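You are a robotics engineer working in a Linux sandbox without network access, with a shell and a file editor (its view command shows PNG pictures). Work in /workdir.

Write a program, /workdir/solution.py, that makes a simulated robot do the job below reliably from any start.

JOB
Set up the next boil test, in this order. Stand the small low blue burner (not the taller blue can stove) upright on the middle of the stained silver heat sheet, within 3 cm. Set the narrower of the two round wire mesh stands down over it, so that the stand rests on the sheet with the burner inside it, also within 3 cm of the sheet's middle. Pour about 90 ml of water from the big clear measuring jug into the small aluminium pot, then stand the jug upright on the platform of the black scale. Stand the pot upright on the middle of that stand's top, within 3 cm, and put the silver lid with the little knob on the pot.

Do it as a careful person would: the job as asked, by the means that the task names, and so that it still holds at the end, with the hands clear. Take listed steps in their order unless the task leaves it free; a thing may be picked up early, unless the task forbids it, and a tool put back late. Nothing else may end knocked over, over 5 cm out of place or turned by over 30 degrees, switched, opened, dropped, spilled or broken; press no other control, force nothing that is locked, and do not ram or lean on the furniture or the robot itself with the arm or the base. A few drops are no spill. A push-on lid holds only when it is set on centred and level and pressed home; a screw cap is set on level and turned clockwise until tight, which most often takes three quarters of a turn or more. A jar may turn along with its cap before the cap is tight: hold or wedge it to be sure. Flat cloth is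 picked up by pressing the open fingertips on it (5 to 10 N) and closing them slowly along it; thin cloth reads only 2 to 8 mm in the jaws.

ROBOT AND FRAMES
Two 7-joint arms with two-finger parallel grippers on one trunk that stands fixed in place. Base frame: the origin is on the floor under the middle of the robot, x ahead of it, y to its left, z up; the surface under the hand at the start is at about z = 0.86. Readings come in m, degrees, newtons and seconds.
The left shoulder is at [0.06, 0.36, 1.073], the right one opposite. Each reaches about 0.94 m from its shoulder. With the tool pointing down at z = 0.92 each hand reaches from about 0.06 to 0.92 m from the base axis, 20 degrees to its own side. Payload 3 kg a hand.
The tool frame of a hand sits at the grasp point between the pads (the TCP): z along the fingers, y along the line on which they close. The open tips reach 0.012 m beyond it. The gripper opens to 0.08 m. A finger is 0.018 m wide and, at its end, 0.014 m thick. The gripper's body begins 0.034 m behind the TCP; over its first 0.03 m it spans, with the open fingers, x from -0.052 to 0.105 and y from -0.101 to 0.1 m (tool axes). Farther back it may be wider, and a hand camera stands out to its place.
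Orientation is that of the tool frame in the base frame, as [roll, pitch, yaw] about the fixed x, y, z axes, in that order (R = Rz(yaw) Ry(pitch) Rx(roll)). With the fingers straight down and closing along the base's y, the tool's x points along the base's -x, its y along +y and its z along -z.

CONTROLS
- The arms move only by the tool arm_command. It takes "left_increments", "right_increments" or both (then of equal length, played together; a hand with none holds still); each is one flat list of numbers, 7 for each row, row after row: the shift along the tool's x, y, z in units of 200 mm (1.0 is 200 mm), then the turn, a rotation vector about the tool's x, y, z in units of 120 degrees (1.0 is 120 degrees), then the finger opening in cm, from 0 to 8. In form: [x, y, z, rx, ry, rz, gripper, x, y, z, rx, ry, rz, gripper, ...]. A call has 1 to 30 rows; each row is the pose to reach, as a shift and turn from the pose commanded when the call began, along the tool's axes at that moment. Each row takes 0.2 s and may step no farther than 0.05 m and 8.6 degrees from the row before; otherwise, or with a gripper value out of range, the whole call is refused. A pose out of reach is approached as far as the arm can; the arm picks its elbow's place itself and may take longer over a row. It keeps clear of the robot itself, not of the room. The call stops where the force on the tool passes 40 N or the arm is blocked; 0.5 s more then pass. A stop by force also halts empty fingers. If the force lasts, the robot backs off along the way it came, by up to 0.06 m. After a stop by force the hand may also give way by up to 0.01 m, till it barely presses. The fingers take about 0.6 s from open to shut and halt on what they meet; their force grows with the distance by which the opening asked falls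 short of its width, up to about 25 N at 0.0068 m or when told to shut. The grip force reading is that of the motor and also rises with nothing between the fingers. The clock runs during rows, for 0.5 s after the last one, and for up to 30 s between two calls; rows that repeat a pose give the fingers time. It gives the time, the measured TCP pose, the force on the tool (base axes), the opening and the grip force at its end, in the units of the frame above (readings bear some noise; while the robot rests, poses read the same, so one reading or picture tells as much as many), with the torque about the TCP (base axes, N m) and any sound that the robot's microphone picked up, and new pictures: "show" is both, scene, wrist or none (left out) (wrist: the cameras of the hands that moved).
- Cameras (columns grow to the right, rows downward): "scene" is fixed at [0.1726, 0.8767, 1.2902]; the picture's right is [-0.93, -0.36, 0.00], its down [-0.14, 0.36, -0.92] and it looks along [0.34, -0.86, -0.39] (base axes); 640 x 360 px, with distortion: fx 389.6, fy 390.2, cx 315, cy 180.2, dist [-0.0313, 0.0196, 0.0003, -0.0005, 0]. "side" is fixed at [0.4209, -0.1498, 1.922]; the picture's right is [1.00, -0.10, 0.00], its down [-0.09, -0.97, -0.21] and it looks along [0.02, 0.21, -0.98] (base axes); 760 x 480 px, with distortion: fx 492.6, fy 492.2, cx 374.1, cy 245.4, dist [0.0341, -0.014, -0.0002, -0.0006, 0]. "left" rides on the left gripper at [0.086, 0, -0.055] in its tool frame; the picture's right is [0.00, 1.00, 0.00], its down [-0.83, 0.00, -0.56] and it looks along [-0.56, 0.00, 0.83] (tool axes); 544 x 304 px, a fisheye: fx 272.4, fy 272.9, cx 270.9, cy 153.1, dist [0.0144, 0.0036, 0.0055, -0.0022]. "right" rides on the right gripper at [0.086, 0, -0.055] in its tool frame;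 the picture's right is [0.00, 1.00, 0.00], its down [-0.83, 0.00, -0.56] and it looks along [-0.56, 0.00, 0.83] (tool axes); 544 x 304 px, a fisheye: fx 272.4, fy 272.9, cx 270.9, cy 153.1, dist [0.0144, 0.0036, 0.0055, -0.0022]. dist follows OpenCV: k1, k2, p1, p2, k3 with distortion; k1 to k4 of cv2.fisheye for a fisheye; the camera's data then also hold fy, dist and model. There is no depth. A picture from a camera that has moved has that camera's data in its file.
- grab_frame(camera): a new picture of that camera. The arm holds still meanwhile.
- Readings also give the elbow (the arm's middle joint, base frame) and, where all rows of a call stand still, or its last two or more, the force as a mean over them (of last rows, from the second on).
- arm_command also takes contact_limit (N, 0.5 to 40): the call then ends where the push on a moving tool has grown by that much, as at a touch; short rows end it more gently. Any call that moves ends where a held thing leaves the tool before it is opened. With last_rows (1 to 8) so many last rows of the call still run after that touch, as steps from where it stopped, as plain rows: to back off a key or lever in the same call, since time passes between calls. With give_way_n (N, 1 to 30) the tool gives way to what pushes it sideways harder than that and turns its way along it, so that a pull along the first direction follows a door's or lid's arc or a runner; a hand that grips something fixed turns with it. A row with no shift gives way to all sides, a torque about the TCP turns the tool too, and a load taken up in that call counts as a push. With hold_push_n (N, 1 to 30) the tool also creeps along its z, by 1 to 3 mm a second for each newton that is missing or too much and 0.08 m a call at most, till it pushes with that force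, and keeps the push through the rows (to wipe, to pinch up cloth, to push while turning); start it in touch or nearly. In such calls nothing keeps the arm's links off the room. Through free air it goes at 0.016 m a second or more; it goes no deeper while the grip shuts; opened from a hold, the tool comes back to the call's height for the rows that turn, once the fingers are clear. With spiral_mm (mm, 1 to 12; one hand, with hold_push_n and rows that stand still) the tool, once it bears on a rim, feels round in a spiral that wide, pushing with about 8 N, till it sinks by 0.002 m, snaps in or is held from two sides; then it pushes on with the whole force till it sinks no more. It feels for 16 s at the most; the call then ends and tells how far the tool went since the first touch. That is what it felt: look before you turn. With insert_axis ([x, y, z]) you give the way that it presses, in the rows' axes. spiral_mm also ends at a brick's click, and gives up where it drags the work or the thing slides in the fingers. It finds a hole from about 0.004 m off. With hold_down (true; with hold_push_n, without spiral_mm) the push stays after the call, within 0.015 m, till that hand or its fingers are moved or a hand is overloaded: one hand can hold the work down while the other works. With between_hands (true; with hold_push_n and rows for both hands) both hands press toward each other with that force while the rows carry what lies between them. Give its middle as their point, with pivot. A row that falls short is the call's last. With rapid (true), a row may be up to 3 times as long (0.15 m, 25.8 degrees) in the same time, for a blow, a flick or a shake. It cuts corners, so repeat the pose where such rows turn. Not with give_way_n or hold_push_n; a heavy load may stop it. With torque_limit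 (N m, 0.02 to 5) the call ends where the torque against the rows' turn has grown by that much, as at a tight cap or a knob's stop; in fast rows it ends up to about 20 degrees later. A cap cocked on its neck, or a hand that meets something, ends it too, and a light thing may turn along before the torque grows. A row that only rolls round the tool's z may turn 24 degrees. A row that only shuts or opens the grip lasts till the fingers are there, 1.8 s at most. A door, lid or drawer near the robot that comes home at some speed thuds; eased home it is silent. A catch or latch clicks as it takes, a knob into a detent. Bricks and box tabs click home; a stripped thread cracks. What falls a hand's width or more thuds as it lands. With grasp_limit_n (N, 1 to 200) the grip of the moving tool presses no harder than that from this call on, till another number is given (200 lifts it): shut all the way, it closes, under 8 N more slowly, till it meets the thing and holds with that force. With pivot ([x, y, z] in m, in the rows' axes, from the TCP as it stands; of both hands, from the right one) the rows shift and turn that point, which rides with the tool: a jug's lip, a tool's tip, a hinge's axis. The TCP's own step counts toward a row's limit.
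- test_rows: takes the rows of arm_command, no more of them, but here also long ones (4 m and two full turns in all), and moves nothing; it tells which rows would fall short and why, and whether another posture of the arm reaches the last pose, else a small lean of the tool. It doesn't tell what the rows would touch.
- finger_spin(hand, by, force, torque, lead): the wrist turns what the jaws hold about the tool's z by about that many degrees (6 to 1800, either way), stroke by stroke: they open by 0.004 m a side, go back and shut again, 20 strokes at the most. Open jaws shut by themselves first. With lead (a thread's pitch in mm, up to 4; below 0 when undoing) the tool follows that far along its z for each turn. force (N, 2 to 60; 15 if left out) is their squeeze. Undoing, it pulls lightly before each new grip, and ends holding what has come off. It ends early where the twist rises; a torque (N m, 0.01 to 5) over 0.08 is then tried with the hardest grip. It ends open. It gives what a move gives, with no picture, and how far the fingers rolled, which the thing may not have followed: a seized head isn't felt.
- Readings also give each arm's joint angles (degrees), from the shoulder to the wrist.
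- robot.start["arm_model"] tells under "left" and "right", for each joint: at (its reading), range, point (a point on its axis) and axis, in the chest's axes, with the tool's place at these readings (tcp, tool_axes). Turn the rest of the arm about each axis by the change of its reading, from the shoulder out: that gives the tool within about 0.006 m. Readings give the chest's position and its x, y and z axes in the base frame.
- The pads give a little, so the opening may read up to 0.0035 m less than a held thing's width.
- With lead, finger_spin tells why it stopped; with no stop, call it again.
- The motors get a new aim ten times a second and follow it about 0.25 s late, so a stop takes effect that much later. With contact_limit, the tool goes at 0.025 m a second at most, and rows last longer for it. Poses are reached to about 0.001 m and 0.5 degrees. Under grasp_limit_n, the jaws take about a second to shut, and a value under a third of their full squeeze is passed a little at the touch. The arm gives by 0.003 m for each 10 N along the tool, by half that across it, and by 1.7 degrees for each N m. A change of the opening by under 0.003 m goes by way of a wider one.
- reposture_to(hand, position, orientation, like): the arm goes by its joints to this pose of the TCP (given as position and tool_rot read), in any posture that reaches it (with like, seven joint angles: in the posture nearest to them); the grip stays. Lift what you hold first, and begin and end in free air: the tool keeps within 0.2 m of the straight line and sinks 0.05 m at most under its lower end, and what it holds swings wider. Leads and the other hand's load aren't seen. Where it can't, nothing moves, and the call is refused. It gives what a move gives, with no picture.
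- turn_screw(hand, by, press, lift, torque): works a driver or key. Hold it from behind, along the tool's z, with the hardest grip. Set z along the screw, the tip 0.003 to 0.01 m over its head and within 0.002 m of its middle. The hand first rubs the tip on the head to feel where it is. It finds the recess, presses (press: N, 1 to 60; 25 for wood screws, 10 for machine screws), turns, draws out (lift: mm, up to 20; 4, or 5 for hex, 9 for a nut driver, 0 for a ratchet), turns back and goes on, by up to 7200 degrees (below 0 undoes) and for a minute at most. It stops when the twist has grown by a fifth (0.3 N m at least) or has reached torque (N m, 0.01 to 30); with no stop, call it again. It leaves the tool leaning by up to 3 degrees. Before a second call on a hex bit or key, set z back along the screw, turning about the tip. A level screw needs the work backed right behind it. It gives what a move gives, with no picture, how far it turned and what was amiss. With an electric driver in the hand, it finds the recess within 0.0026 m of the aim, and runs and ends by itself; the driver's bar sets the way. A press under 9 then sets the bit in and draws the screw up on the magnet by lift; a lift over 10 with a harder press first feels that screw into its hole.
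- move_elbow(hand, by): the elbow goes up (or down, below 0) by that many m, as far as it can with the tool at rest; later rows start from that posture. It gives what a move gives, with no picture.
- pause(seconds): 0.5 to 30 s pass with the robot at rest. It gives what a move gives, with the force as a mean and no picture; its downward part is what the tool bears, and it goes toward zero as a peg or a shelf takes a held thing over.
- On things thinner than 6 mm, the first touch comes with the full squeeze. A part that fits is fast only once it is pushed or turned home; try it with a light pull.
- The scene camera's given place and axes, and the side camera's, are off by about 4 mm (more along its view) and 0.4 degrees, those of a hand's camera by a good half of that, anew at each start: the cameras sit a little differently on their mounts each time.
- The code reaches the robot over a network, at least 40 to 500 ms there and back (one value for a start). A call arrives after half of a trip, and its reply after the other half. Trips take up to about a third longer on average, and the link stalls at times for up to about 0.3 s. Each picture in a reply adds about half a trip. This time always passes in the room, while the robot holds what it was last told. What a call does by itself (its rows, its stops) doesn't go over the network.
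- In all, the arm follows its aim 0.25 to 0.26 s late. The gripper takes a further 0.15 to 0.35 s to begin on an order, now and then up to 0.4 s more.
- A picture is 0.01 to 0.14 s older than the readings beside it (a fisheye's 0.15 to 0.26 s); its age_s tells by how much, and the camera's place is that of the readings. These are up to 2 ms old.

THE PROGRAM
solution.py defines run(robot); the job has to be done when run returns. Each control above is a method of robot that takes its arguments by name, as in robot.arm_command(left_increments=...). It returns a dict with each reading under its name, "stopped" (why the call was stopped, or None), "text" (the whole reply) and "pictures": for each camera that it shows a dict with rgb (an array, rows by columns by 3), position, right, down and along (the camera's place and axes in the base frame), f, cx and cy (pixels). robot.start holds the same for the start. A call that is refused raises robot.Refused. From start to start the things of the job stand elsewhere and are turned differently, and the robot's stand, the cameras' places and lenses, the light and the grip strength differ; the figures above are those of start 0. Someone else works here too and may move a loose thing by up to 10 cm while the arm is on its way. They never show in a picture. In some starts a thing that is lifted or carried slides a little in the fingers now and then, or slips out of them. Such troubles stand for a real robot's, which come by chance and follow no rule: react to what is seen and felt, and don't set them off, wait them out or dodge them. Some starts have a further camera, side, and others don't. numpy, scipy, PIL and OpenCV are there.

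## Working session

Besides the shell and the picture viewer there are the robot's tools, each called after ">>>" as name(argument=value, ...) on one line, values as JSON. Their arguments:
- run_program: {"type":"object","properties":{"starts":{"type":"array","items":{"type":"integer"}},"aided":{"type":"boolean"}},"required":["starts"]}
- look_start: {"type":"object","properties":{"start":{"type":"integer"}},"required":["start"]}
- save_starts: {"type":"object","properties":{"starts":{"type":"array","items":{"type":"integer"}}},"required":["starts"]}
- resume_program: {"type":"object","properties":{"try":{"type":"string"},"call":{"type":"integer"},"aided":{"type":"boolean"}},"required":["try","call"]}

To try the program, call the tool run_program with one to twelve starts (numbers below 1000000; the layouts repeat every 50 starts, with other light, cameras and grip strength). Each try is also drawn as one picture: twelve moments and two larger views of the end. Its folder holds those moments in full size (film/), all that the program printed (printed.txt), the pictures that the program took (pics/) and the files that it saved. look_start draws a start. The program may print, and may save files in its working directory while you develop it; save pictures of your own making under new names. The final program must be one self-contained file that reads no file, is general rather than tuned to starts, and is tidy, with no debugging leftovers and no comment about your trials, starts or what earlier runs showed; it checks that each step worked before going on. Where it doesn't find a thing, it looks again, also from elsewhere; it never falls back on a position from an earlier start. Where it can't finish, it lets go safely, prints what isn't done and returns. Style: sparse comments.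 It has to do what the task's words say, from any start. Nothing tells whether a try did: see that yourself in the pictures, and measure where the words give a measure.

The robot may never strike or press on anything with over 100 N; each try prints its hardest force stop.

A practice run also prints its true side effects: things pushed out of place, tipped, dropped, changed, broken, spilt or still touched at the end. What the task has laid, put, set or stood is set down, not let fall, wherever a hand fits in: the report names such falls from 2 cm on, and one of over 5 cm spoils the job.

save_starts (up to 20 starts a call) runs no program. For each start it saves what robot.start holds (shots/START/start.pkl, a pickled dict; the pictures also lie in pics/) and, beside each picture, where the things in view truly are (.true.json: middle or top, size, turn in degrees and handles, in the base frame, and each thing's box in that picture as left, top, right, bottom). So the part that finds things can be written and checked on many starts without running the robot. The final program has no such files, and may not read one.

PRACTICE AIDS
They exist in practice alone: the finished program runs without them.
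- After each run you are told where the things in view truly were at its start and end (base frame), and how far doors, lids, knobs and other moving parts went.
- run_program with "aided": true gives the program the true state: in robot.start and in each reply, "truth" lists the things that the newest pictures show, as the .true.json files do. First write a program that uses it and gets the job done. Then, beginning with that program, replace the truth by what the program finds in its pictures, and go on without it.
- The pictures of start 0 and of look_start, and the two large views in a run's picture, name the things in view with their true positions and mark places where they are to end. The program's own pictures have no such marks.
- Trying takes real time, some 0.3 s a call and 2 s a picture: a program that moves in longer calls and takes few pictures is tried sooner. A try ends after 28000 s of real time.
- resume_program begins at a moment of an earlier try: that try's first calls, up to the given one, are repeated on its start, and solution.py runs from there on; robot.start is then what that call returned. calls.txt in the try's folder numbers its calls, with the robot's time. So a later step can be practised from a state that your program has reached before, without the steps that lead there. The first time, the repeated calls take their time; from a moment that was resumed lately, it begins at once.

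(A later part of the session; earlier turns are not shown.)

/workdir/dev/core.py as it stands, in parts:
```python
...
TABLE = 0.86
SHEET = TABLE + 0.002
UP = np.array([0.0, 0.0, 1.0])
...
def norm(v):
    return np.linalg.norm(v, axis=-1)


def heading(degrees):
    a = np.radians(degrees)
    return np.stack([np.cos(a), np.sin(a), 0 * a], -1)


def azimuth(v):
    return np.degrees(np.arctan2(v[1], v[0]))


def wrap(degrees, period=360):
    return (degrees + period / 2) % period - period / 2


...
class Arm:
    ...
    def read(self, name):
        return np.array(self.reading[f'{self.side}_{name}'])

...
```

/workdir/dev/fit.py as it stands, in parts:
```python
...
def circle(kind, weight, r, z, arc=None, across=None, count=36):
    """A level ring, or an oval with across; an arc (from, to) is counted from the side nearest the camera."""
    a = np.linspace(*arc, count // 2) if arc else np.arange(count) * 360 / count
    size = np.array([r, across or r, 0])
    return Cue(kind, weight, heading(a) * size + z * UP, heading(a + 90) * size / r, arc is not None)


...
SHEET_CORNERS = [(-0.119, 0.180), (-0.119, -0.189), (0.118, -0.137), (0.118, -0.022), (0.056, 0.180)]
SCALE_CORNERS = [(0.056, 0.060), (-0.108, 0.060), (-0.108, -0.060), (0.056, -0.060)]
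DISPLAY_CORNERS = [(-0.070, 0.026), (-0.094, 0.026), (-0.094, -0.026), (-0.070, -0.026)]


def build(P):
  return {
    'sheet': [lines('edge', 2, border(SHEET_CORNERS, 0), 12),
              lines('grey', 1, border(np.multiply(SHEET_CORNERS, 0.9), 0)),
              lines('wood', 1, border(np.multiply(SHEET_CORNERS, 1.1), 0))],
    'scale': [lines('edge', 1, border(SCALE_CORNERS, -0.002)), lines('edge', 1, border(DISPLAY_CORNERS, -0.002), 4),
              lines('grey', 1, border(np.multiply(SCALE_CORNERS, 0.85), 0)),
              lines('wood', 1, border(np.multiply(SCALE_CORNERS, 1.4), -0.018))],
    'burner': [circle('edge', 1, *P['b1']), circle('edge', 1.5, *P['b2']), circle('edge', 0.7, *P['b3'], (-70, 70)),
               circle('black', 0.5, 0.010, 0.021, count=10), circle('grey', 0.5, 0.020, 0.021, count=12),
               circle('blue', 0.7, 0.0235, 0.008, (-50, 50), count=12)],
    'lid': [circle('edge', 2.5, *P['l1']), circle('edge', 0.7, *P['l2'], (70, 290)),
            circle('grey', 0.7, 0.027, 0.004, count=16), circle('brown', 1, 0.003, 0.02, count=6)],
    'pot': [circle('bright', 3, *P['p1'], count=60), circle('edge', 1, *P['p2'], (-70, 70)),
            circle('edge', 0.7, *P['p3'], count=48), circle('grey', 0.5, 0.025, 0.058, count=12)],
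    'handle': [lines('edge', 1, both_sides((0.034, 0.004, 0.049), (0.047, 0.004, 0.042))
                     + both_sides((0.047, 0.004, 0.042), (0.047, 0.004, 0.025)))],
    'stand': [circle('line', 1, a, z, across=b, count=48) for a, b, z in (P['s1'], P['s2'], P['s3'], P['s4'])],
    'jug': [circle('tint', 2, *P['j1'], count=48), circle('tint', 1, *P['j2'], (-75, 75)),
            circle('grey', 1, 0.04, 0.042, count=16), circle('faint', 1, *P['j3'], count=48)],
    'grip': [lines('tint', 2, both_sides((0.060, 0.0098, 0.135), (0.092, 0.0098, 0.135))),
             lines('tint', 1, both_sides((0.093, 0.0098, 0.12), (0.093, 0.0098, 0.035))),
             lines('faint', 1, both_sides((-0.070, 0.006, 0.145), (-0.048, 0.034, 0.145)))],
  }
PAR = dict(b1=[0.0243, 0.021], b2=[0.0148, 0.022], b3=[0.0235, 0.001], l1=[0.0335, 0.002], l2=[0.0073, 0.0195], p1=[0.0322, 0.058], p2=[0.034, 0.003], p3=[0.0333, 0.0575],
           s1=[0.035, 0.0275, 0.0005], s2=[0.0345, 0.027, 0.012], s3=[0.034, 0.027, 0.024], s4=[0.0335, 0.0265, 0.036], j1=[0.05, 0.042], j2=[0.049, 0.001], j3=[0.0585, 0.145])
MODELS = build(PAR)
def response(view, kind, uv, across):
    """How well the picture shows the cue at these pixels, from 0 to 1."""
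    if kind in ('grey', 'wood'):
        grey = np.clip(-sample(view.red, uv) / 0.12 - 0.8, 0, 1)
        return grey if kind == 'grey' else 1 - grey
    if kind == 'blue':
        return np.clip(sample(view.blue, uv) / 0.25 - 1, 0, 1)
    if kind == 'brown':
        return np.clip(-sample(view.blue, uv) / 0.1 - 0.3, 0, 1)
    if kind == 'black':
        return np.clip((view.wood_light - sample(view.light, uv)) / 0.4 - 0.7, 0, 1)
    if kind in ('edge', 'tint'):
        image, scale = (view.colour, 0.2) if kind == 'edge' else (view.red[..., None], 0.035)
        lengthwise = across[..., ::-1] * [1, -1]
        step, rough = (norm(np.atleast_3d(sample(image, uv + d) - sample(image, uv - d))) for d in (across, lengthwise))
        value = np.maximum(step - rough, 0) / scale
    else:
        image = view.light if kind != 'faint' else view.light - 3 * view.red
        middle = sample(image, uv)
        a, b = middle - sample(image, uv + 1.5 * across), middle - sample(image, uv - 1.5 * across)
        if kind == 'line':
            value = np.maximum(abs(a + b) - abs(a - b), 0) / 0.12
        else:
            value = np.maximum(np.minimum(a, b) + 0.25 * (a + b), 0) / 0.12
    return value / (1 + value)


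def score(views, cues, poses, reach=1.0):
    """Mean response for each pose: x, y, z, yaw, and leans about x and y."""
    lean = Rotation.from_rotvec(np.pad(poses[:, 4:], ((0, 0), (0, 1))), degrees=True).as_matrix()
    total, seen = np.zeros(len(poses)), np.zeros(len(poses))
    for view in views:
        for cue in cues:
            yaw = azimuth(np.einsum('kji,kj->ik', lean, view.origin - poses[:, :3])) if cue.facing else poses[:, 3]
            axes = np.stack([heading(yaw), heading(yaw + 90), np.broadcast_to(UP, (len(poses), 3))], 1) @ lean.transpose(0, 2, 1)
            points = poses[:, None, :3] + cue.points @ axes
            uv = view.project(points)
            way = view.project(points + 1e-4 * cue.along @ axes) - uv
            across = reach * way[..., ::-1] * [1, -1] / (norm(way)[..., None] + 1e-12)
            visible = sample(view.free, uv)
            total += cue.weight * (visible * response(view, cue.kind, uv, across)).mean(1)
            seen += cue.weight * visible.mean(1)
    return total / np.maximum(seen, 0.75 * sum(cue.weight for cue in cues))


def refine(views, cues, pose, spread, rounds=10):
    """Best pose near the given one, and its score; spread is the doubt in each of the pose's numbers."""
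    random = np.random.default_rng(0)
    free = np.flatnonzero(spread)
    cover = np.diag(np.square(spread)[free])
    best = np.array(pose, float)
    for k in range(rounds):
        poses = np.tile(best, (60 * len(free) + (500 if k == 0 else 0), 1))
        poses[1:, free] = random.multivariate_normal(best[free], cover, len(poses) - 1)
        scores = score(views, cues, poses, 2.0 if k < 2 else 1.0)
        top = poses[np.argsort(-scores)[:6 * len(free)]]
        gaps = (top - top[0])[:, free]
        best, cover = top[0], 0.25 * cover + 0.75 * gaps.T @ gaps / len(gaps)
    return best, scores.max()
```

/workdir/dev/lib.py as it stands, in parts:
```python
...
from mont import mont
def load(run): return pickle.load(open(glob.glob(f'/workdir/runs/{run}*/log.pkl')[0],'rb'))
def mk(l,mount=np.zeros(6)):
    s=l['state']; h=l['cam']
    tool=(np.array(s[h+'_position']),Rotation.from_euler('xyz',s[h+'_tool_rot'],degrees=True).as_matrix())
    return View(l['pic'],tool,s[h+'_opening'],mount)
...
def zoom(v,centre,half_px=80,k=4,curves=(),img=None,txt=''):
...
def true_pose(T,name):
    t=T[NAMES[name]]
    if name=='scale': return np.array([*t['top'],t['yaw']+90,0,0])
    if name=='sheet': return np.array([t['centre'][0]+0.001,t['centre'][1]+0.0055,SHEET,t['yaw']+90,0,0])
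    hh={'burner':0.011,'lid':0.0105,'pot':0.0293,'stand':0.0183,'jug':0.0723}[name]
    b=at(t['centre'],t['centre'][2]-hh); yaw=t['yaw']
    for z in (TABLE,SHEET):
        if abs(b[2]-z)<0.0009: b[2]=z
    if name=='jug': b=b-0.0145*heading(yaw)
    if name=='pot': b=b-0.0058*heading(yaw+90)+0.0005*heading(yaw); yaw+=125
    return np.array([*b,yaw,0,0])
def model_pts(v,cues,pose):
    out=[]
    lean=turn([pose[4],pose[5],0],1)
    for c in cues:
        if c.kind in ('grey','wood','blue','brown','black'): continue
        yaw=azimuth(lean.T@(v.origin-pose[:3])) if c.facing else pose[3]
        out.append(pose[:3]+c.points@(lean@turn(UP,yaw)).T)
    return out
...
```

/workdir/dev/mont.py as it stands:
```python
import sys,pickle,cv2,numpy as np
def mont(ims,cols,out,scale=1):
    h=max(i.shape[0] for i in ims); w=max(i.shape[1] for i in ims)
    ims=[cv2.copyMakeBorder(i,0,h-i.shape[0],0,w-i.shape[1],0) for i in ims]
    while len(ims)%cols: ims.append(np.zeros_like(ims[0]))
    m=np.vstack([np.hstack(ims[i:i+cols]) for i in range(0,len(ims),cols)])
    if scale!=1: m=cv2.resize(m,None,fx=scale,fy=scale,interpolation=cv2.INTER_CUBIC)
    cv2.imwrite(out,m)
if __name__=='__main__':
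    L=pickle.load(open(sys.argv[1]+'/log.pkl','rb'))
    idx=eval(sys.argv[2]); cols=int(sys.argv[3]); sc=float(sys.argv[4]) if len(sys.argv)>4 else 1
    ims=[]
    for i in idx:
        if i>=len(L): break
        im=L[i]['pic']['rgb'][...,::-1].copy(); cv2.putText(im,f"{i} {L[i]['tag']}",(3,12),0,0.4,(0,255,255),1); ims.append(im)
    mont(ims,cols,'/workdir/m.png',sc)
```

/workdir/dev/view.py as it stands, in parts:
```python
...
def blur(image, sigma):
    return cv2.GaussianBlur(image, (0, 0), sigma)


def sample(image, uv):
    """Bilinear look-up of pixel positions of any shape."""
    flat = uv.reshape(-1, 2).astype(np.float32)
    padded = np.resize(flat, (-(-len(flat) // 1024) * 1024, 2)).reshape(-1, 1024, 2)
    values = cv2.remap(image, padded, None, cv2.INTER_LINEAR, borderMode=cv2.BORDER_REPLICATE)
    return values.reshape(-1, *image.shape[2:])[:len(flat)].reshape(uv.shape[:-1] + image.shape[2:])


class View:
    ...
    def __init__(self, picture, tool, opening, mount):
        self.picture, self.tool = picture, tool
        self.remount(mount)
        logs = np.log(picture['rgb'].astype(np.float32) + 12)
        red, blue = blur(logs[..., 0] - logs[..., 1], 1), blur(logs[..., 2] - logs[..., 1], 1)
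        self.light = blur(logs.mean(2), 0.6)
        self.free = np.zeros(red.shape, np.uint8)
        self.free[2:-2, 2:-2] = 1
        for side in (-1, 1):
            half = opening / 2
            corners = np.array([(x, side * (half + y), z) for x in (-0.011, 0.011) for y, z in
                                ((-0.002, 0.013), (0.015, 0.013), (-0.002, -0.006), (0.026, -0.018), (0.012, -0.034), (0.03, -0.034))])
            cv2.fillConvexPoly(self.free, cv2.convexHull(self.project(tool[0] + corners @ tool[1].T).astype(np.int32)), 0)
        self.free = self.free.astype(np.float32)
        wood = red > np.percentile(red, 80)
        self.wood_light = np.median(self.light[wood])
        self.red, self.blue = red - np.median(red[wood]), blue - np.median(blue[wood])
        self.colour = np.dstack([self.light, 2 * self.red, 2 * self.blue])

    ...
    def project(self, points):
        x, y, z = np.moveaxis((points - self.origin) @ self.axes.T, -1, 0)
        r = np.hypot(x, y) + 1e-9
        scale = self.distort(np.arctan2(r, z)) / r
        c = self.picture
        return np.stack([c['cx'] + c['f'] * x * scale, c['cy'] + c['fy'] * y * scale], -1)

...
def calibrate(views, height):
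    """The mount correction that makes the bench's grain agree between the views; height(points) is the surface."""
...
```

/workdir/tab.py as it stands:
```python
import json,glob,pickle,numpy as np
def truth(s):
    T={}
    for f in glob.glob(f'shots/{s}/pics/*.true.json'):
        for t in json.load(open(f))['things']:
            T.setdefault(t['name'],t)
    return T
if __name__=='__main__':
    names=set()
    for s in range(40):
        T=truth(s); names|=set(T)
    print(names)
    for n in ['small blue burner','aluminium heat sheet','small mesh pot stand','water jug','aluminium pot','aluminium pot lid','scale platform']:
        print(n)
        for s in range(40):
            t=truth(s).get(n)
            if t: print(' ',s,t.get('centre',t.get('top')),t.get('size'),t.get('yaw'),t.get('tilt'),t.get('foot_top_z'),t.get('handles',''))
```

View /workdir/m.png

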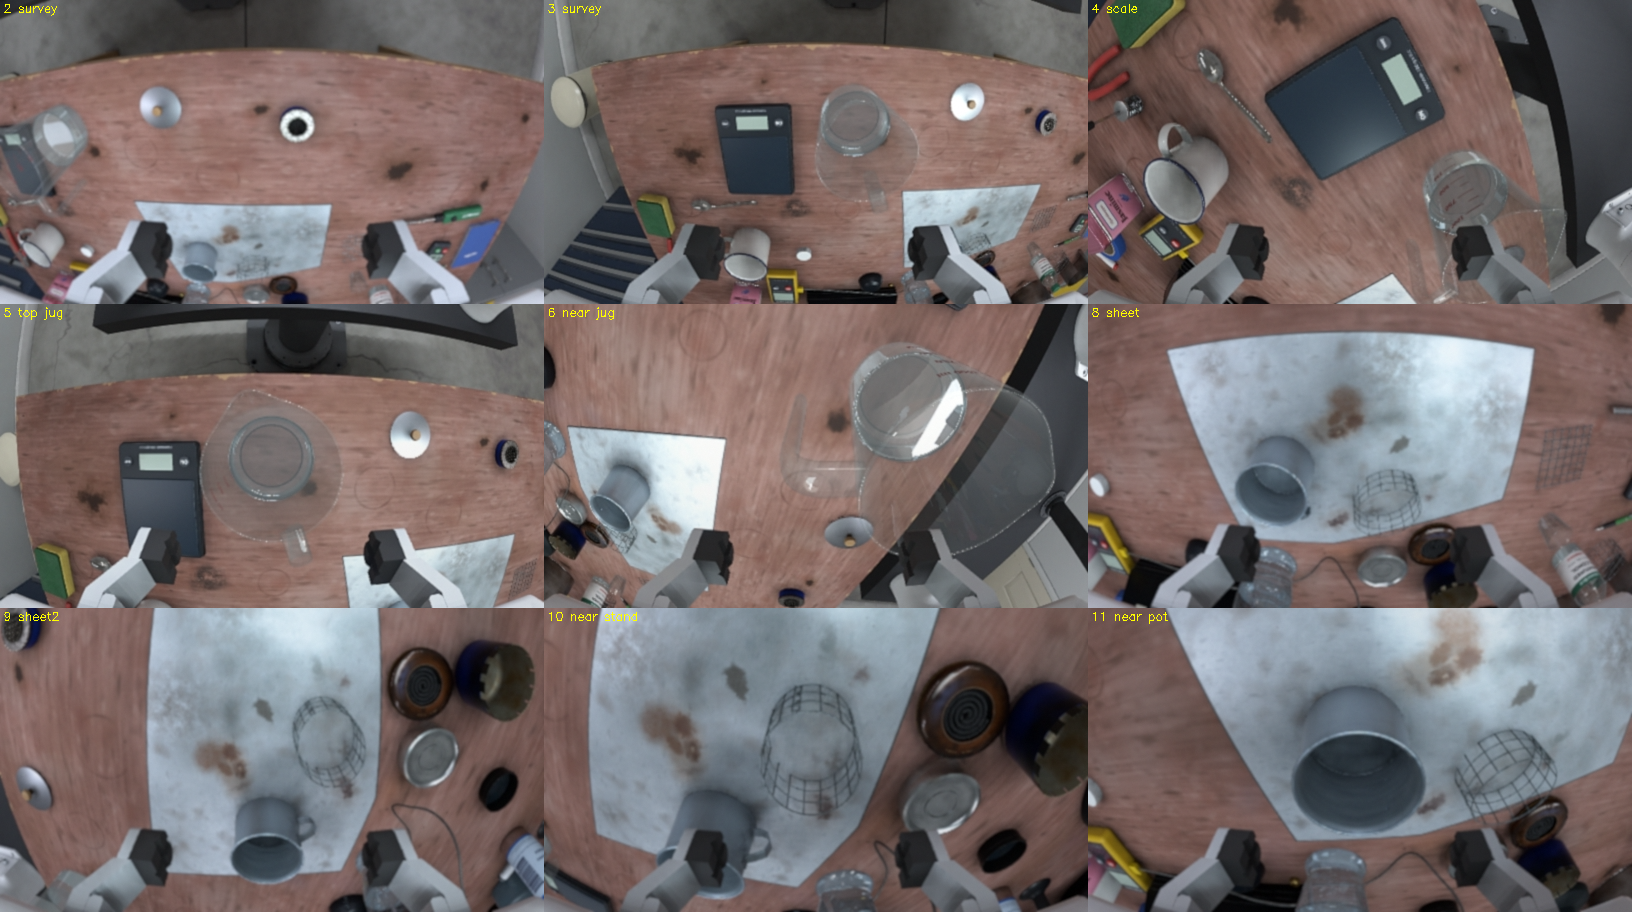

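```bash
cd /workdir; python3 - <<'E'
import numpy as np
from tab import truth
for n in ('small blue burner','aluminium pot lid'):
    print(n,sorted(round(float(np.hypot(truth(s)[n]['centre'][0]-0.06,truth(s)[n]['centre'][1]-0.36)),3) for s in range(40) if n in truth(s))[:8])
E
cd dev; python3 - <<'E'
s=open('fit.py').read()
s=s.replace("PAR = dict(b1=[0.0243, 0.021], b2=[0.0148, 0.022], b3=[0.0235, 0.001], l1=[0.0335, 0.002], l2=[0.0073, 0.0195], p1=[0.0322, 0.058], p2=[0.034, 0.003], p3=[0.0333, 0.0575],","PAR = dict(b1=[0.0247, 0.0195], b2=[0.0147, 0.022], b3=[0.0239, 0.001], l1=[0.0337, 0.0032], l2=[0.0068, 0.0193], p1=[0.0322, 0.058], p2=[0.0321, 0.0003], p3=[0.0333, 0.0577],")
s=s.replace("s1=[0.035, 0.0275, 0.0005], s2=[0.0345, 0.027, 0.012], s3=[0.034, 0.027, 0.024], s4=[0.0335, 0.0265, 0.036], j1=[0.05, 0.042], j2=[0.049, 0.001], j3=[0.0585, 0.145])","s1=[0.0351, 0.0274, 0.0007], s2=[0.0346, 0.027, 0.0123], s3=[0.034, 0.0269, 0.024], s4=[0.0335, 0.0267, 0.0357], j1=[0.0513, 0.0438], j2=[0.0505, 0.004], j3=[0.0586, 0.145])")
s=s.replace("""            way = view.project(points + 1e-4 * cue.along @ axes) - uv
            across = reach * way[..., ::-1] * [1, -1] / (norm(way)[..., None] + 1e-12)
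""","""            across = None
            if cue.kind not in PATCHES:
                way = view.project(points + 1e-4 * cue.along @ axes) - uv
                across = reach * way[..., ::-1] * [1, -1] / (norm(way)[..., None] + 1e-12)
""")
s=s.replace("def build(P):","PATCHES = ('grey', 'wood', 'blue', 'brown', 'black', 'wiry')\n\n\ndef build(P):")
s=s.replace("""    if kind in ('edge', 'tint'):""","""    if kind == 'wiry':
        return np.clip(sample(view.wiry, uv) / 0.03, 0, 1)
    if kind in ('edge', 'tint'):""")
s+='''

SCANS = {'sheet': (0.02, 15, 360), 'scale': (0.012, 15, 360), 'stand': (0.004, 45, 180), 'burner': (0.004, 1, 1),
         'lid': (0.003, 1, 1), 'pot': (0.004, 1, 1), 'jug': (0.005, 1, 1)}


def detect(views, name, low, high, z):
    """Best pose of the thing between two corners on the bench, and its score."""
    step, turn_step, period = SCANS[name]
    cues = MODELS[name]
    axes = np.meshgrid(np.arange(low[0], high[0], step), np.arange(low[1], high[1], step), z, np.arange(0, period, turn_step), 0, 0)
    poses = np.stack(axes, -1).reshape(-1, 6)
    patches = [c for c in cues if c.kind in PATCHES] or [circle('wiry', 1, 0.03, h, count=8) for h in (0.005, 0.018, 0.031)]
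    rough = np.concatenate([score(views, patches, part) for part in np.array_split(poses, len(poses) // 5000 + 1)])
    poses = poses[np.argsort(-rough)[:3000]]
    poses = poses[np.argsort(-score(views, cues, poses, 2.0))]
    found = []
    while len(poses) and len(found) < 3:
        found.append(refine(views, cues, poses[0], [0.6 * step, 0.6 * step, 0, 0.5 * turn_step * (period > 1), 0, 0], 7))
        poses = poses[norm(poses[:, :2] - poses[0, :2]) > 0.015]
    detect.all = found
    return max(found, key=lambda f: f[1])
'''
open('fit.py','w').write(s)
s=open('view.py').read()
s=s.replace("""        self.colour = np.dstack""","""        self.wiry = blur(np.minimum(cv2.morphologyEx(self.light, cv2.MORPH_BLACKHAT, np.ones((5, 5))), 0.06), 2)
        self.colour = np.dstack""")
open('view.py','w').write(s)
s=open('lib.py').read()
s=s.replace("b=b-0.0058*heading(yaw+90)+0.0005*heading(yaw)","b=b-0.0051*heading(yaw+90)-0.0018*heading(yaw)").replace("if c.kind in ('grey','wood','blue','brown','black'): continue","if c.kind in PATCHES: continue")
open('lib.py','w').write(s)
E
cat > t2.py <<'E'
from lib import *
import time
MO={}
for d in sorted(glob.glob('/workdir/runs/013*')):
    L=pickle.load(open(d+'/log.pkl','rb')); T=L[-1]['truth']; sh=true_pose(T,'sheet')
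    poly=(np.array(SHEET_CORNERS)+sh[:2]).astype(np.float32)
    height=lambda P: np.array([SHEET if cv2.pointPolygonTest(poly,(float(p[0]),float(p[1])),False)>0 else TABLE for p in P])
    t0=time.time(); out=d[-7:]+' '
    ml=calibrate([mk(L[i]) for i in (0,2,8,9)],height); il=sum(calibrate.info[0])
    ml2=calibrate([mk(L[i]) for i in (0,2,8,9,10,11,12,13)],height)
    mr=calibrate([mk(L[i]) for i in (1,3,4,5)],height); ir=sum(calibrate.info[0])
    MO[d]=(ml2,mr); k=np.repeat([1000,1],3)
    print(out,'L',ml*k,il,'diff',(ml-ml2)*k,'R',mr*k,ir,round(time.time()-t0,1))
    V=[mk(l,ml if l['cam']=='left' else mr) for l in L]
    for name,idx,lo,hi in (('sheet',(0,1,2,3),(0.4,-0.2),(0.9,0.6)),('scale',(1,3),(0.2,-0.6),(0.8,0.1)),('burner',(0,2,3),(0.15,-0.3),(0.8,0.65)),('lid',(0,2,3),(0.15,-0.3),(0.8,0.65)),('jug',(1,2,3),(0.15,-0.4),(0.8,0.4)),
                           ('pot',(8,9),sh[:2]-[0.25,0.3],sh[:2]+[0.16,0.3]),('stand',(8,9),sh[:2]-[0.2,0.25],sh[:2]+[0.16,0.25])):
        tp=true_pose(T,name); t0=time.time()
        p,s=detect([V[i] for i in idx],name,lo,hi,tp[2] if name!='scale' else 0.878)
        oth=[f[1] for f in detect.all if norm(f[0][:2]-p[:2])>0.012]
        e=(p-tp); out+=f"{name} {e[0]*1000:.1f},{e[1]*1000:.1f}"+(f",{wrap(e[3],180 if name=='stand' else 360):.0f}d" if SCANS[name][2]>1 else '')+f" s{s:.2f}/{max(oth+[0]):.2f} {time.time()-t0:.0f}s | "
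    print(out,flush=True)
pickle.dump(MO,open('mounts.pkl','wb'))
E
time python3 t2.py
```

```text
small blue burner [0.23, 0.284, 0.299, 0.306, 0.313, 0.343, 0.345, 0.365]
aluminium pot lid [0.258, 0.292, 0.307, 0.313, 0.326, 0.358, 0.36, 0.36]
start14  L [-4.34 -0.6  -3.49 -0.   -0.24 -0.  ] 1148 diff [ 0.07  0.03 -1.4  -0.04 -0.04 -0.02] R [-0.6   2.91 -1.87  0.07  0.03 -0.28] 1108 7.1
start14 sheet -0.2,-1.3,-0d s0.81/0.61 4s | scale 2.5,-0.1,0d s0.85/0.66 3s | burner -1.2,-0.3 s0.70/0.33 3s | lid -1.5,0.1 s0.70/0.39 2s | jug 0.3,-1.4 s0.57/0.37 2s | pot 0.3,-1.1 s0.33/0.23 1s | stand 68.7,65.9,41d s0.14/0.13 2s | 
start15  L [ 2.72 -0.3  -2.28  0.29 -0.22  0.03] 1088 diff [ 0.48 -0.05 -0.41 -0.01  0.05  0.01] R [-1.35 -0.66 -4.71  0.06 -0.07  0.03] 1020 6.7
start15 sheet 0.5,-1.2,-0d s0.80/0.57 3s | scale 4.1,0.8,1d s0.86/0.62 3s | burner 0.2,-0.2 s0.68/0.42 3s | lid 0.2,-0.1 s0.66/0.45 2s | jug 0.0,-0.5 s0.58/0.38 2s | pot 0.4,-0.6 s0.33/0.22 1s | stand 62.7,67.8,50d s0.13/0.12 2s | 
start21  L [ 1.05 -0.42 -3.44  0.06 -0.17 -0.23] 1117 diff [ 0.12 -0.13 -0.18  0.01 -0.    0.01] R [ 0.89  3.88 -4.87  0.03 -0.21 -0.23] 747 5.9
start21 sheet -0.1,0.5,-0d s0.82/0.56 4s | scale 2.7,0.9,0d s0.87/0.65 3s | burner -0.4,0.8 s0.75/0.47 3s | lid -0.2,0.9 s0.65/0.42 2s | jug 0.1,1.5 s0.62/0.39 2s | pot 0.3,0.1 s0.45/0.32 1s | stand 0.7,1.0,-2d s0.37/0.20 2s | 
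start22  L [ 0.86  0.15  2.57  0.3  -0.04  0.12] 780 diff [ 0.14 -0.21 -0.17  0.04 -0.   -0.01] R [ 0.39  2.17 -2.44 -0.13 -0.33 -0.18] 826 5.5
start22 sheet -0.2,-0.7,-0d s0.83/0.54 3s | scale 2.6,-0.2,1d s0.84/0.66 3s | burner -0.3,-0.2 s0.73/0.50 2s | lid -0.2,-0.6 s0.69/0.48 2s | jug 0.6,-0.1 s0.63/0.39 2s | pot 0.8,-1.0 s0.42/0.26 1s | stand 1.2,0.1,-1d s0.28/0.17 2s | 
start23  L [3.7  3.34 1.99 0.25 0.23 0.31] 1234 diff [ 0.23  0.05 -0.25 -0.03  0.03  0.02] R [ 1.77  1.05  2.67  0.05 -0.1   0.36] 1175 6.3
start23 sheet -0.2,-0.9,0d s0.82/0.00 3s | scale 3.4,1.6,1d s0.87/0.63 3s | burner 1.2,0.5 s0.69/0.45 3s | lid -0.7,-0.5 s0.76/0.44 2s | jug 0.2,0.9 s0.60/0.43 2s | pot -0.0,-0.2 s0.46/0.31 1s | stand 0.2,0.8,-2d s0.35/0.20 2s | 
start34  L [ 0.42  0.5  -2.36  0.05  0.09  0.19] 1157 diff [ 0.06 -0.14  0.26  0.01  0.02  0.02] R [ 1.21 -2.65 -0.03  0.22 -0.02 -0.03] 1019 5.5
start34 sheet -0.8,-1.8,-0d s0.82/0.00 3s | scale 2.3,0.7,1d s0.87/0.00 3s | burner -0.1,-0.1 s0.79/0.44 3s | lid -0.1,-0.3 s0.73/0.45 2s | jug -0.9,-1.3 s0.63/0.41 2s | pot -0.3,-0.1 s0.44/0.28 1s | stand -0.2,1.0,3d s0.31/0.18 2s | 
start35  L [ 0.03  0.91  3.75 -0.09 -0.19  0.22] 1121 diff [ 0.23  0.05 -0.08 -0.01  0.02  0.04] R [ 0.98  1.05 -3.94 -0.09 -0.06  0.42] 1075 5.4
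start35 sheet -0.7,0.3,0d s0.80/0.00 3s | scale 3.9,2.7,1d s0.87/0.62 3s | burner 0.3,-0.3 s0.74/0.35 3s | lid -0.1,-0.5 s0.72/0.38 2s | jug 0.6,2.1 s0.61/0.36 2s | pot 0.6,-1.0 s0.44/0.29 1s | stand 0.8,0.0,-2d s0.35/0.21 2s | 
start38  L [ 2.27  0.85 -3.71  0.61 -0.09 -0.  ] 1125 diff [ 0.33 -0.27  0.28  0.04  0.06  0.07] R [ 0.48 -0.65  2.75 -0.02 -0.24 -0.08] 1008 6.1
start38 sheet -0.5,-1.6,0d s0.82/0.57 3s | scale 3.4,0.5,1d s0.86/0.62 3s | burner -0.2,-0.5 s0.75/0.45 2s | lid 0.5,-1.0 s0.73/0.42 2s | jug 0.3,-1.0 s0.61/0.39 2s | pot -0.0,-0.6 s0.45/0.30 1s | stand 0.2,0.6,-1d s0.35/0.20 2s | 
real	3m0.765s
user	3m22.712s
sys	0m3.778s
```

```bash
cd /workdir/dev; cat > t3.py <<'E'
from lib import *
MO=pickle.load(open('mounts.pkl','rb'))
ims=[]
for d,(ml,mr) in MO.items():
    L=pickle.load(open(d+'/log.pkl','rb')); T=L[-1]['truth']
    V={i:mk(L[i],ml) for i in (8,9,10,11)}
    o=d[-7:]
    for name,sets in (('stand',((8,9),(9,),(10,),(11,))),('pot',((8,9),(11,)))):
        tp=true_pose(T,name)
        for idx in sets:
            p,s=refine([V[i] for i in idx],MODELS[name],tp,[.001,.001,0,3*(name=='stand'),0,0],6)
            o+=f' | {name}{idx} {s:.2f} {(p-tp)[:2]*1000}'
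    print(o)
    if d[-2:] in ('14','23','38','15'):
        tp=true_pose(T,'stand'); ims.append(zoom(V[9],tp[:3]+0.02*UP,60,3))
        tp=true_pose(T,'pot'); ims.append(zoom(V[11],tp[:3]+0.035*UP,90,2)); ims.append(zoom(V[9],tp[:3]+0.035*UP,60,3))
mont(ims,6,'../m.png',0.8)
E
python3 t3.py
```

```text
start14 | stand(8, 9) 0.16 [0.87 0.59] | stand(9,) 0.17 [0.58 0.24] | stand(10,) 0.22 [-0.09  0.29] | stand(11,) 0.27 [-0.01  0.65] | pot(8, 9) 0.34 [ 0.25 -1.04] | pot(11,) 0.28 [ 0.02 -0.88]
start15 | stand(8, 9) 0.14 [1.12 0.61] | stand(9,) 0.16 [0.64 0.91] | stand(10,) 0.22 [1.67 1.37] | stand(11,) 0.24 [-1.54  2.51] | pot(8, 9) 0.34 [ 0.38 -0.66] | pot(11,) 0.29 [-1.7   1.33]
start21 | stand(8, 9) 0.37 [0.69 0.91] | stand(9,) 0.39 [0.5  0.89] | stand(10,) 0.41 [0.56 0.71] | stand(11,) 0.48 [0.35 0.86] | pot(8, 9) 0.44 [ 0.24 -0.01] | pot(11,) 0.38 [0.4 0. ]
start22 | stand(8, 9) 0.28 [1.15 0.01] | stand(9,) 0.28 [0.82 0.2 ] | stand(10,) 0.32 [ 0.65 -0.3 ] | stand(11,) 0.42 [0.47 0.18] | pot(8, 9) 0.42 [ 0.79 -1.09] | pot(11,) 0.36 [ 0.5  -0.66]
start23 | stand(8, 9) 0.35 [0.11 0.58] | stand(9,) 0.37 [0.02 0.72] | stand(10,) 0.36 [0.03 1.  ] | stand(11,) 0.48 [0.05 0.79] | pot(8, 9) 0.46 [-0.04 -0.11] | pot(11,) 0.39 [ 0.13 -0.12]
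start34 | stand(8, 9) 0.31 [0.07 0.71] | stand(9,) 0.31 [-0.    0.88] | stand(10,) 0.35 [0.3  0.68] | stand(11,) 0.44 [-0.19  0.71] | pot(8, 9) 0.43 [-0.22 -0.33] | pot(11,) 0.34 [-0.34 -0.07]
start35 | stand(8, 9) 0.35 [ 0.77 -0.04] | stand(9,) 0.35 [0.81 0.04] | stand(10,) 0.39 [ 0.48 -1.04] | stand(11,) 0.45 [ 0.63 -0.01] | pot(8, 9) 0.44 [ 0.54 -0.96] | pot(11,) 0.38 [ 0.33 -0.36]
start38 | stand(8, 9) 0.35 [0.41 0.48] | stand(9,) 0.36 [0.2  0.56] | stand(10,) 0.40 [0.14 0.21] | stand(11,) 0.49 [-0.43  0.51] | pot(8, 9) 0.44 [-0.11 -0.77] | pot(11,) 0.36 [-0.6  -0.13]
```

View /workdir/m.png

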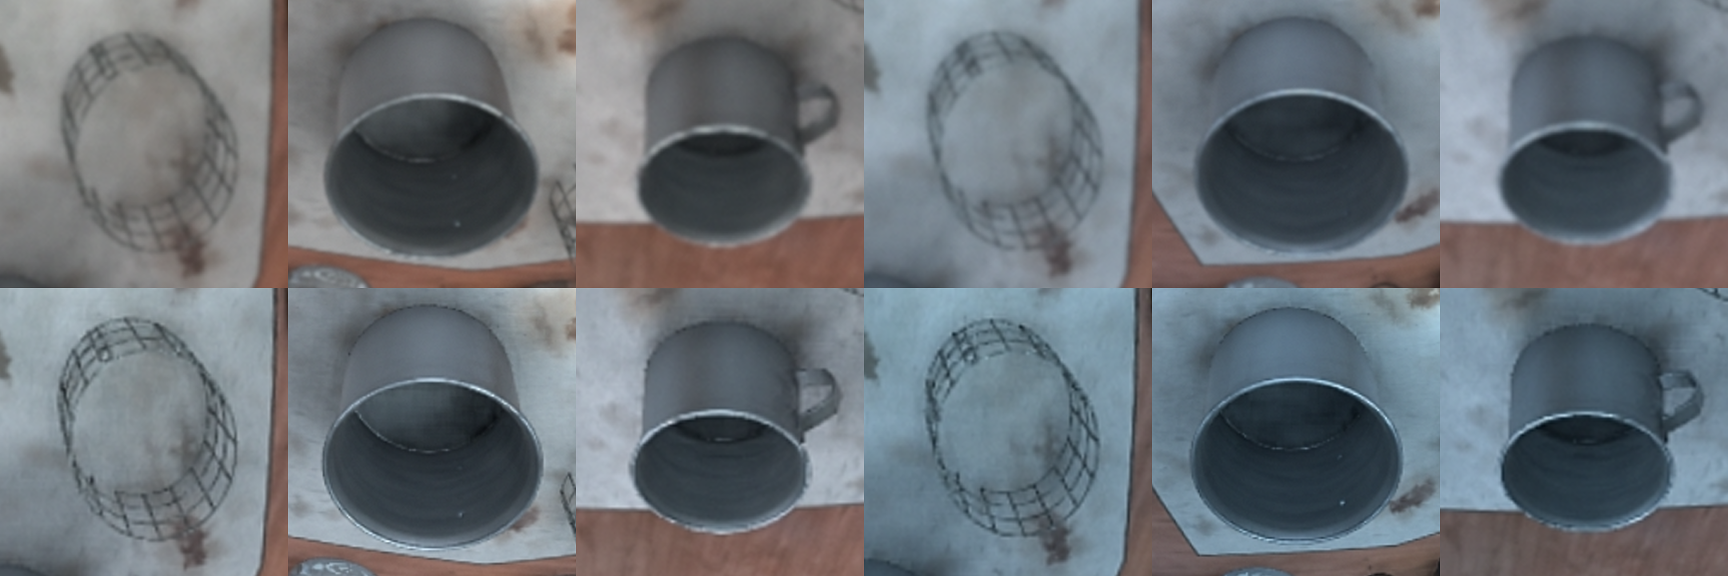

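```bash
cd /workdir/dev; python3 - <<'E'
s=open('fit.py').read()
a=s.index("    else:\n        image = view.light if kind"); b=s.index("    return value / (1 + value)")
s=s[:a]+'''    else:
        image = {'bright': view.light, 'line': -view.light, 'faint': view.light - 3 * view.red}[kind]
        middle = sample(image, uv)
        a, b, c, d = (middle - sample(image, uv + k * way) for way in (across, lengthwise) for k in (-1.6, 1.6))
        value = np.maximum(a + b - (0.5 if kind == 'bright' else 1) * abs(a - b) - 0.5 * abs(c + d), 0) / 0.04
'''+s[b:]
s=s.replace("""    if kind in ('edge', 'tint'):
        image, scale = (view.colour, 0.2) if kind == 'edge' else (view.red[..., None], 0.035)
        lengthwise = across[..., ::-1] * [1, -1]
""","""    lengthwise = across[..., ::-1] * [1, -1]
    if kind in ('edge', 'tint'):
        image, scale = (view.colour, 0.15) if kind == 'edge' else (view.red[..., None], 0.03)
""")
s=s.replace("SCALE_CORNERS = [(0.056, 0.060), (-0.108, 0.060), (-0.108, -0.060), (0.056, -0.060)]","SCALE_CORNERS = [(0.058, 0.060), (-0.107, 0.060), (-0.107, -0.060), (0.058, -0.060)]").replace("[(-0.070, 0.026), (-0.094, 0.026), (-0.094, -0.026), (-0.070, -0.026)]","[(-0.067, 0.026), (-0.091, 0.026), (-0.091, -0.026), (-0.067, -0.026)]")
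s=s.replace("'stand': (0.004, 45, 180)","'stand': (0.003, 30, 180)")
s=s.replace("poses = poses[np.argsort(-rough)[:3000]]","poses = poses[np.argsort(-rough)[:max(3000, len(poses) // 20)]]")
s=s.replace("        return np.clip(sample(view.wiry, uv) / 0.03, 0, 1)","        return np.clip(sample(view.wiry, uv) / 0.015, 0, 1)")
s=s.replace("[circle('wiry', 1, 0.03, h, count=8) for h in (0.005, 0.018, 0.031)]","[circle('wiry', 1, 0.03, h, count=8) for h in (0.008, 0.028)] + [circle('wiry', -0.5, 0.055, 0.018, count=8)]")
open('fit.py','w').write(s)
E
cat > t4.py <<'E'
from lib import *
import time
MO=pickle.load(open('mounts.pkl','rb'))
for d,(ml,mr) in MO.items():
    L=pickle.load(open(d+'/log.pkl','rb')); T=L[-1]['truth']; sh=true_pose(T,'sheet')
    V=[mk(l,ml if l['cam']=='left' else mr) for l in L]
    o=d[-7:]
    for a,b in ((6,7),(13,14)):
        s,_=cv2.phaseCorrelate(V[a].light[20:200,100:440].copy(),V[b].light[20:200,100:440].copy(),cv2.createHanningWindow((340,180),cv2.CV_32F))
        o+=f" shift {np.hypot(*s):.1f}px {1000*norm(L[a]['pic']['position']-L[b]['pic']['position']):.1f}mm"
    for name,sets in (('stand',((8,9),(10,))),('pot',((8,9),(11,)))):
        tp=true_pose(T,name)
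        for idx in sets:
            t0=time.time()
            h=[0.2,0.25] if len(idx)>1 else [0.12,0.12]
            c=sh[:2] if len(idx)>1 else tp[:2]
            p,s=detect([V[i] for i in idx],name,c-h,c+h,tp[2])
            oth=[f[1] for f in detect.all if norm(f[0][:2]-p[:2])>0.012]
            o+=f' | {name}{idx} {s:.2f}/{max(oth+[0]):.2f} {((p-tp)[:2]*1000).round(1)} {time.time()-t0:.0f}s'
    print(o,flush=True)
E
python3 t4.py
```

```text
start14 shift 0.3px 0.1mm shift 0.2px 0.2mm | stand(8, 9) 0.24/0.14 [0.8 0.6] 5s | stand(10,) 0.32/0.13 [-0.3  0.2] 1s | pot(8, 9) 0.47/0.33 [ 0.1 -1.3] 1s | pot(11,) 0.36/0.23 [ 0.1 -0.9] 1s
start15 shift 0.4px 0.4mm shift 1.1px 0.4mm | stand(8, 9) 0.22/0.13 [1.1 0.8] 5s | stand(10,) 0.16/0.12 [ 2.  -3.6] 1s | pot(8, 9) 0.47/0.32 [ 0.3 -1. ] 1s | pot(11,) 0.37/0.27 [-1.5  1.4] 1s
start21 shift 0.9px 0.5mm shift 0.5px 0.1mm | stand(8, 9) 0.44/0.16 [0.7 1. ] 4s | stand(10,) 0.50/0.16 [0.5 0.7] 1s | pot(8, 9) 0.55/0.47 [0.2 0. ] 1s | pot(11,) 0.49/0.26 [0.4 0.1] 1s
start22 shift 0.2px 0.1mm shift 1.3px 0.4mm | stand(8, 9) 0.37/0.16 [1. 0.] 4s | stand(10,) 0.41/0.17 [ 0.6 -0.3] 1s | pot(8, 9) 0.55/0.41 [ 0.9 -1.2] 1s | pot(11,) 0.50/0.27 [ 0.6 -0.4] 1s
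start23 shift 0.1px 0.1mm shift 0.6px 0.1mm | stand(8, 9) 0.43/0.17 [0.1 0.6] 4s | stand(10,) 0.42/0.15 [0.  0.9] 1s | pot(8, 9) 0.58/0.46 [-0.  -0.2] 1s | pot(11,) 0.51/0.28 [0.1 0.1] 1s
start34 shift 0.1px 0.1mm shift 0.3px 0.2mm | stand(8, 9) 0.40/0.15 [-0.1  0.7] 5s | stand(10,) 0.45/0.16 [0.3 0.7] 1s | pot(8, 9) 0.55/0.43 [-0.  -0.4] 1s | pot(11,) 0.43/0.32 [-0.2  0.1] 1s
start35 shift 0.1px 0.0mm shift 0.4px 0.3mm | stand(8, 9) 0.44/0.16 [ 0.8 -0.1] 4s | stand(10,) 0.49/0.14 [ 0.5 -1.1] 1s | pot(8, 9) 0.57/0.46 [ 0.5 -1.2] 1s | pot(11,) 0.50/0.28 [ 0.4 -0.2] 1s
start38 shift 0.6px 0.2mm shift 0.7px 0.9mm | stand(8, 9) 0.42/0.18 [0.4 0.4] 5s | stand(10,) 0.49/0.17 [0.1 0.2] 1s | pot(8, 9) 0.57/0.45 [ 0.2 -0.8] 1s | pot(11,) 0.45/0.30 [-0.8 -0.2] 1s
```

```bash
cd /workdir/dev; cat > t5.py <<'E'
from lib import *
MO=pickle.load(open('mounts.pkl','rb'))
ims=[]
for d,(ml,mr) in MO.items():
    if d[-2:] not in ('14','15','21','38'): continue
    L=pickle.load(open(d+'/log.pkl','rb')); T=L[-1]['truth']; sh=true_pose(T,'sheet')
    V=[mk(l,ml if l['cam']=='left' else mr) for l in L]
    for name,idx in (('pot',(8,9)),('pot',(11,)),('stand',(10,))):
        tp=true_pose(T,name); W=[V[i] for i in idx]
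        h=[0.2,0.25] if len(idx)>1 else [0.12,0.12]; c=sh[:2] if len(idx)>1 else tp[:2]
        detect(W,name,c-h,c+h,tp[2])
        tr=refine(W,MODELS[name],tp,[.001,.001,0,3*(name=='stand'),0,0],6)
        for p,s in [tr]+[f for f in detect.all if norm(f[0][:2]-tr[0][:2])>0.002][:1]:
            print(d[-2:],name,idx,((p-tp)[:2]*1000).round(),'%.2f'%s,'r2 %.2f'%score(W,MODELS[name],p[None],2.0)[0],np.array([score(W,[c],p[None])[0] for c in MODELS[name]]))
E
python3 t5.py
```

```text
14 pot (8, 9) [ 0. -1.] 0.46 r2 0.57 [0.4  0.37 0.44 1.  ]
14 pot (8, 9) [168. 202.] 0.33 r2 0.47 [0.23 0.38 0.38 0.66]
14 pot (11,) [ 0. -1.] 0.37 r2 0.42 [0.29 0.23 0.45 1.  ]
14 pot (11,) [79. 81.] 0.23 r2 0.35 [0.23 0.1  0.2  0.47]
14 stand (10,) [-0.  0.] 0.31 r2 0.47 [0.26 0.33 0.34 0.33]
14 stand (10,) [101.   4.] 0.11 r2 0.18 [0.03 0.12 0.23 0.09]
15 pot (8, 9) [ 0. -1.] 0.47 r2 0.57 [0.42 0.37 0.45 1.  ]
15 pot (8, 9) [167. 203.] 0.32 r2 0.47 [0.22 0.36 0.37 0.69]
15 pot (11,) [-1.  1.] 0.37 r2 0.45 [0.29 0.24 0.45 1.  ]
15 pot (11,) [ 92. -79.] 0.27 r2 0.35 [0.3  0.06 0.26 0.43]
15 stand (10,) [2. 1.] 0.33 r2 0.45 [0.3  0.33 0.36 0.32]
15 stand (10,) [ 2. -4.] 0.16 r2 0.26 [0.16 0.21 0.15 0.1 ]
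21 pot (8, 9) [ 0. -0.] 0.55 r2 0.58 [0.53 0.43 0.49 1.  ]
21 pot (8, 9) [148. -36.] 0.41 r2 0.50 [0.24 0.55 0.57 1.  ]
21 pot (11,) [0. 0.] 0.49 r2 0.49 [0.49 0.27 0.45 1.  ]
21 pot (11,) [80. 81.] 0.26 r2 0.34 [0.27 0.17 0.22 0.36]
21 stand (10,) [1. 1.] 0.50 r2 0.59 [0.48 0.51 0.51 0.51]
21 stand (10,) [106.   3.] 0.16 r2 0.25 [0.28 0.05 0.22 0.07]
38 pot (8, 9) [-0. -1.] 0.57 r2 0.62 [0.56 0.42 0.51 1.  ]
38 pot (8, 9) [166. 201.] 0.45 r2 0.50 [0.44 0.37 0.45 0.75]
38 pot (11,) [-1. -0.] 0.46 r2 0.46 [0.44 0.29 0.4  1.  ]
38 pot (11,) [ 92. -76.] 0.30 r2 0.35 [0.36 0.06 0.28 0.46]
38 stand (10,) [0. 0.] 0.49 r2 0.52 [0.53 0.42 0.5  0.49]
38 stand (10,) [118.   1.] 0.17 r2 0.24 [0.26 0.16 0.22 0.02]
```

```bash
cd /workdir/dev; python3 - <<'E'
s=open('fit.py').read()
a=s.index("def score("); b=s.index("def refine(")
s=s[:a]+'''def score(views, cues, poses, reach=1.0):
    """Geometric mean of the cues' responses for each pose: x, y, z, yaw, and leans about x and y."""
    lean = Rotation.from_rotvec(np.pad(poses[:, 4:], ((0, 0), (0, 1))), degrees=True).as_matrix()
    total = 0
    for cue in cues:
        shown, seen = 0.008, 0.08
        for view in views:
            yaw = azimuth(np.einsum('kji,kj->ik', lean, view.origin - poses[:, :3])) if cue.facing else poses[:, 3]
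            axes = np.stack([heading(yaw), heading(yaw + 90), np.broadcast_to(UP, (len(poses), 3))], 1) @ lean.transpose(0, 2, 1)
            points = poses[:, None, :3] + cue.points @ axes
            uv = view.project(points)
            across = None
            if cue.kind not in PATCHES:
                way = view.project(points + 1e-4 * cue.along @ axes) - uv
                across = reach * way[..., ::-1] * [1, -1] / (norm(way)[..., None] + 1e-12)
            visible = sample(view.free, uv)
            shown += (visible * response(view, cue.kind, uv, across)).mean(1)
            seen += visible.mean(1)
        total += cue.weight * np.log(shown / seen + 0.03)
    return np.exp(total / sum(cue.weight for cue in cues))


'''+s[b:]
s=s.replace("scores = score(views, cues, poses, 2.0 if k < 2 else 1.0)","scores = score(views, cues, poses, 2.0 if k < 2 else 1.4)")
s=s.replace("""    poses = poses[np.argsort(-score(views, cues, poses, 2.0))]
    found = []
""","""    spread = np.array([0.6 * step, 0.6 * step, 0, 0.5 * turn_step * (period > 1), 0, 0])
    poses = poses[np.argsort(-score(views, cues, poses, 2.0))[:200]]
    poses = np.tile(poses, (10, 1)) + 0.7 * spread * np.random.default_rng(0).normal(size=(10 * len(poses), 6))
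    poses = poses[np.argsort(-score(views, cues, poses, 2.0))]
    found = []
""").replace("poses[0], [0.6 * step, 0.6 * step, 0, 0.5 * turn_step * (period > 1), 0, 0], 7))","poses[0], 0.7 * spread, 7))")
s=s.replace("[circle('wiry', -0.5, 0.055, 0.018, count=8)]","[circle('smooth', 0.5, 0.055, 0.018, count=8)]")
s=s.replace("'black', 'wiry')","'black', 'wiry', 'smooth')")
s=s.replace("""    if kind == 'wiry':
        return np.clip(sample(view.wiry, uv) / 0.015, 0, 1)""","""    if kind in ('wiry', 'smooth'):
        wiry = np.clip(sample(view.wiry, uv) / 0.015, 0, 1)
        return wiry if kind == 'wiry' else 1 - wiry""")
s=s.replace("circle('grey', 0.5, 0.025, 0.058, count=12)]","circle('grey', 1, 0.025, 0.058, count=12), circle('smooth', 1, 0.031, 0.045, (130, 230), count=12)]")
open('fit.py','w').write(s)
E
python3 t4.py | cut -c1-7,44-
```

```text
start14 | stand(8, 9) 0.32/0.20 [0.8 0.4] 5s | stand(10,) 0.44/0.20 [-0.5  0.4] 1s | pot(8, 9) 0.58/0.42 [-0.6 -1.7] 1s | pot(11,) 0.40/0.38 [ 0.1 -1.1] 1s
start15 | stand(8, 9) 0.30/0.22 [1.  0.5] 4s | stand(10,) 0.42/0.20 [1.5 1.5] 1s | pot(8, 9) 0.58/0.43 [ 0.2 -1. ] 2s | pot(11,) 0.42/0.30 [-1.3  1.5] 1s
start21 | stand(8, 9) 0.47/0.23 [0.5 0.9] 4s | stand(10,) 0.58/0.21 [0.5 0.6] 1s | pot(8, 9) 0.56/0.47 [ 0.1 -0.2] 2s | pot(11,) 0.44/0.37 [0.5 0.1] 1s
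start22 | stand(8, 9) 0.43/0.24 [0.9 0.1] 4s | stand(10,) 0.53/0.21 [ 0.6 -0.2] 1s | pot(8, 9) 0.59/0.47 [ 0.9 -1.3] 1s | pot(11,) 0.50/0.36 [ 0.7 -0.5] 1s
start23 | stand(8, 9) 0.48/0.23 [0.  0.5] 5s | stand(10,) 0.50/0.21 [0. 1.] 1s | pot(8, 9) 0.60/0.48 [-0.7 -0.7] 2s | pot(11,) 0.48/0.38 [ 0.1 -0.2] 1s
start34 | stand(8, 9) 0.46/0.22 [-0.   0.7] 5s | stand(10,) 0.54/0.20 [0.1 0.7] 1s | pot(8, 9) 0.59/0.46 [-0.9 -0.7] 2s | pot(11,) 0.45/0.33 [-0.2  0.1] 1s
start35 | stand(8, 9) 0.49/0.23 [ 0.6 -0. ] 4s | stand(10,) 0.56/0.20 [ 0.4 -1.1] 1s | pot(8, 9) 0.60/0.48 [ 0.4 -1.1] 2s | pot(11,) 0.47/0.34 [ 0.4 -0.3] 1s
start38 | stand(8, 9) 0.46/0.24 [0.4 0.3] 5s | stand(10,) 0.54/0.23 [-0.   0.1] 1s | pot(8, 9) 0.59/0.47 [-0.4 -1.1] 2s | pot(11,) 0.44/0.32 [-0.8 -0.2] 1s
```

```bash
cd /workdir/dev; cat > t6.py <<'E'
from lib import *
MO=pickle.load(open('mounts.pkl','rb'))
def polar(v,p,z,r0,r1):
    a=np.arange(0,360,0.5)+p[3]; r=np.arange(r0,r1,0.0001)
    P=p[:3]+r[:,None,None]*heading(a)[None]+z*UP
    im=sample(v.picture['rgb'][...,::-1].copy(),v.project(P))
    for rr in (0.030,0.032,0.034): im[int(round((rr-r0)/0.0001)),::12]=(0,0,255)
    c=int(2*((azimuth(v.origin-p[:3])-p[3])%360)); im[:8,max(c-2,0):c+2]=(0,255,0)
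    return im
ims=[];ims2=[]
L=load('012'); m=np.array([0.00054,0.00077,-0.00382,0.06,-0.11,0.21])
items=[(L[i],m) for i in (2,4,35,36,39,41)]
for d,(ml,mr) in MO.items():
    if d[-2:] in ('21','14'): L=pickle.load(open(d+'/log.pkl','rb')); items+=[(L[11],ml),(L[9],ml)]
for l,m in items:
    v=mk(l,m); p,s=refine([v],MODELS['pot'][:1],true_pose(l['truth'],'pot'),[.001,.001,0,0,0,0])
    ims+=[polar(v,p,0.058,0.027,0.037),polar(v,p,0.001,0.027,0.037)]
    print(np.array([score([v],[c],p[None],1.4)[0] for c in MODELS['pot']]))
mont(ims,2,'../m.png')
E
python3 t6.py
```

```text
[0.46 0.33 0.5  0.96 0.26]
[0.5  0.31 0.55 0.96 0.31]
[0.89 0.29 0.69 0.96 0.61]
[0.89 0.33 0.66 0.96 0.75]
[0.51 0.37 0.55 0.96 0.67]
[0.83 0.38 0.43 0.96 0.42]
[0.33 0.29 0.53 0.96 0.33]
[0.62 0.45 0.52 0.96 0.71]
[0.46 0.33 0.54 0.96 0.21]
[0.68 0.48 0.57 0.96 0.46]
```

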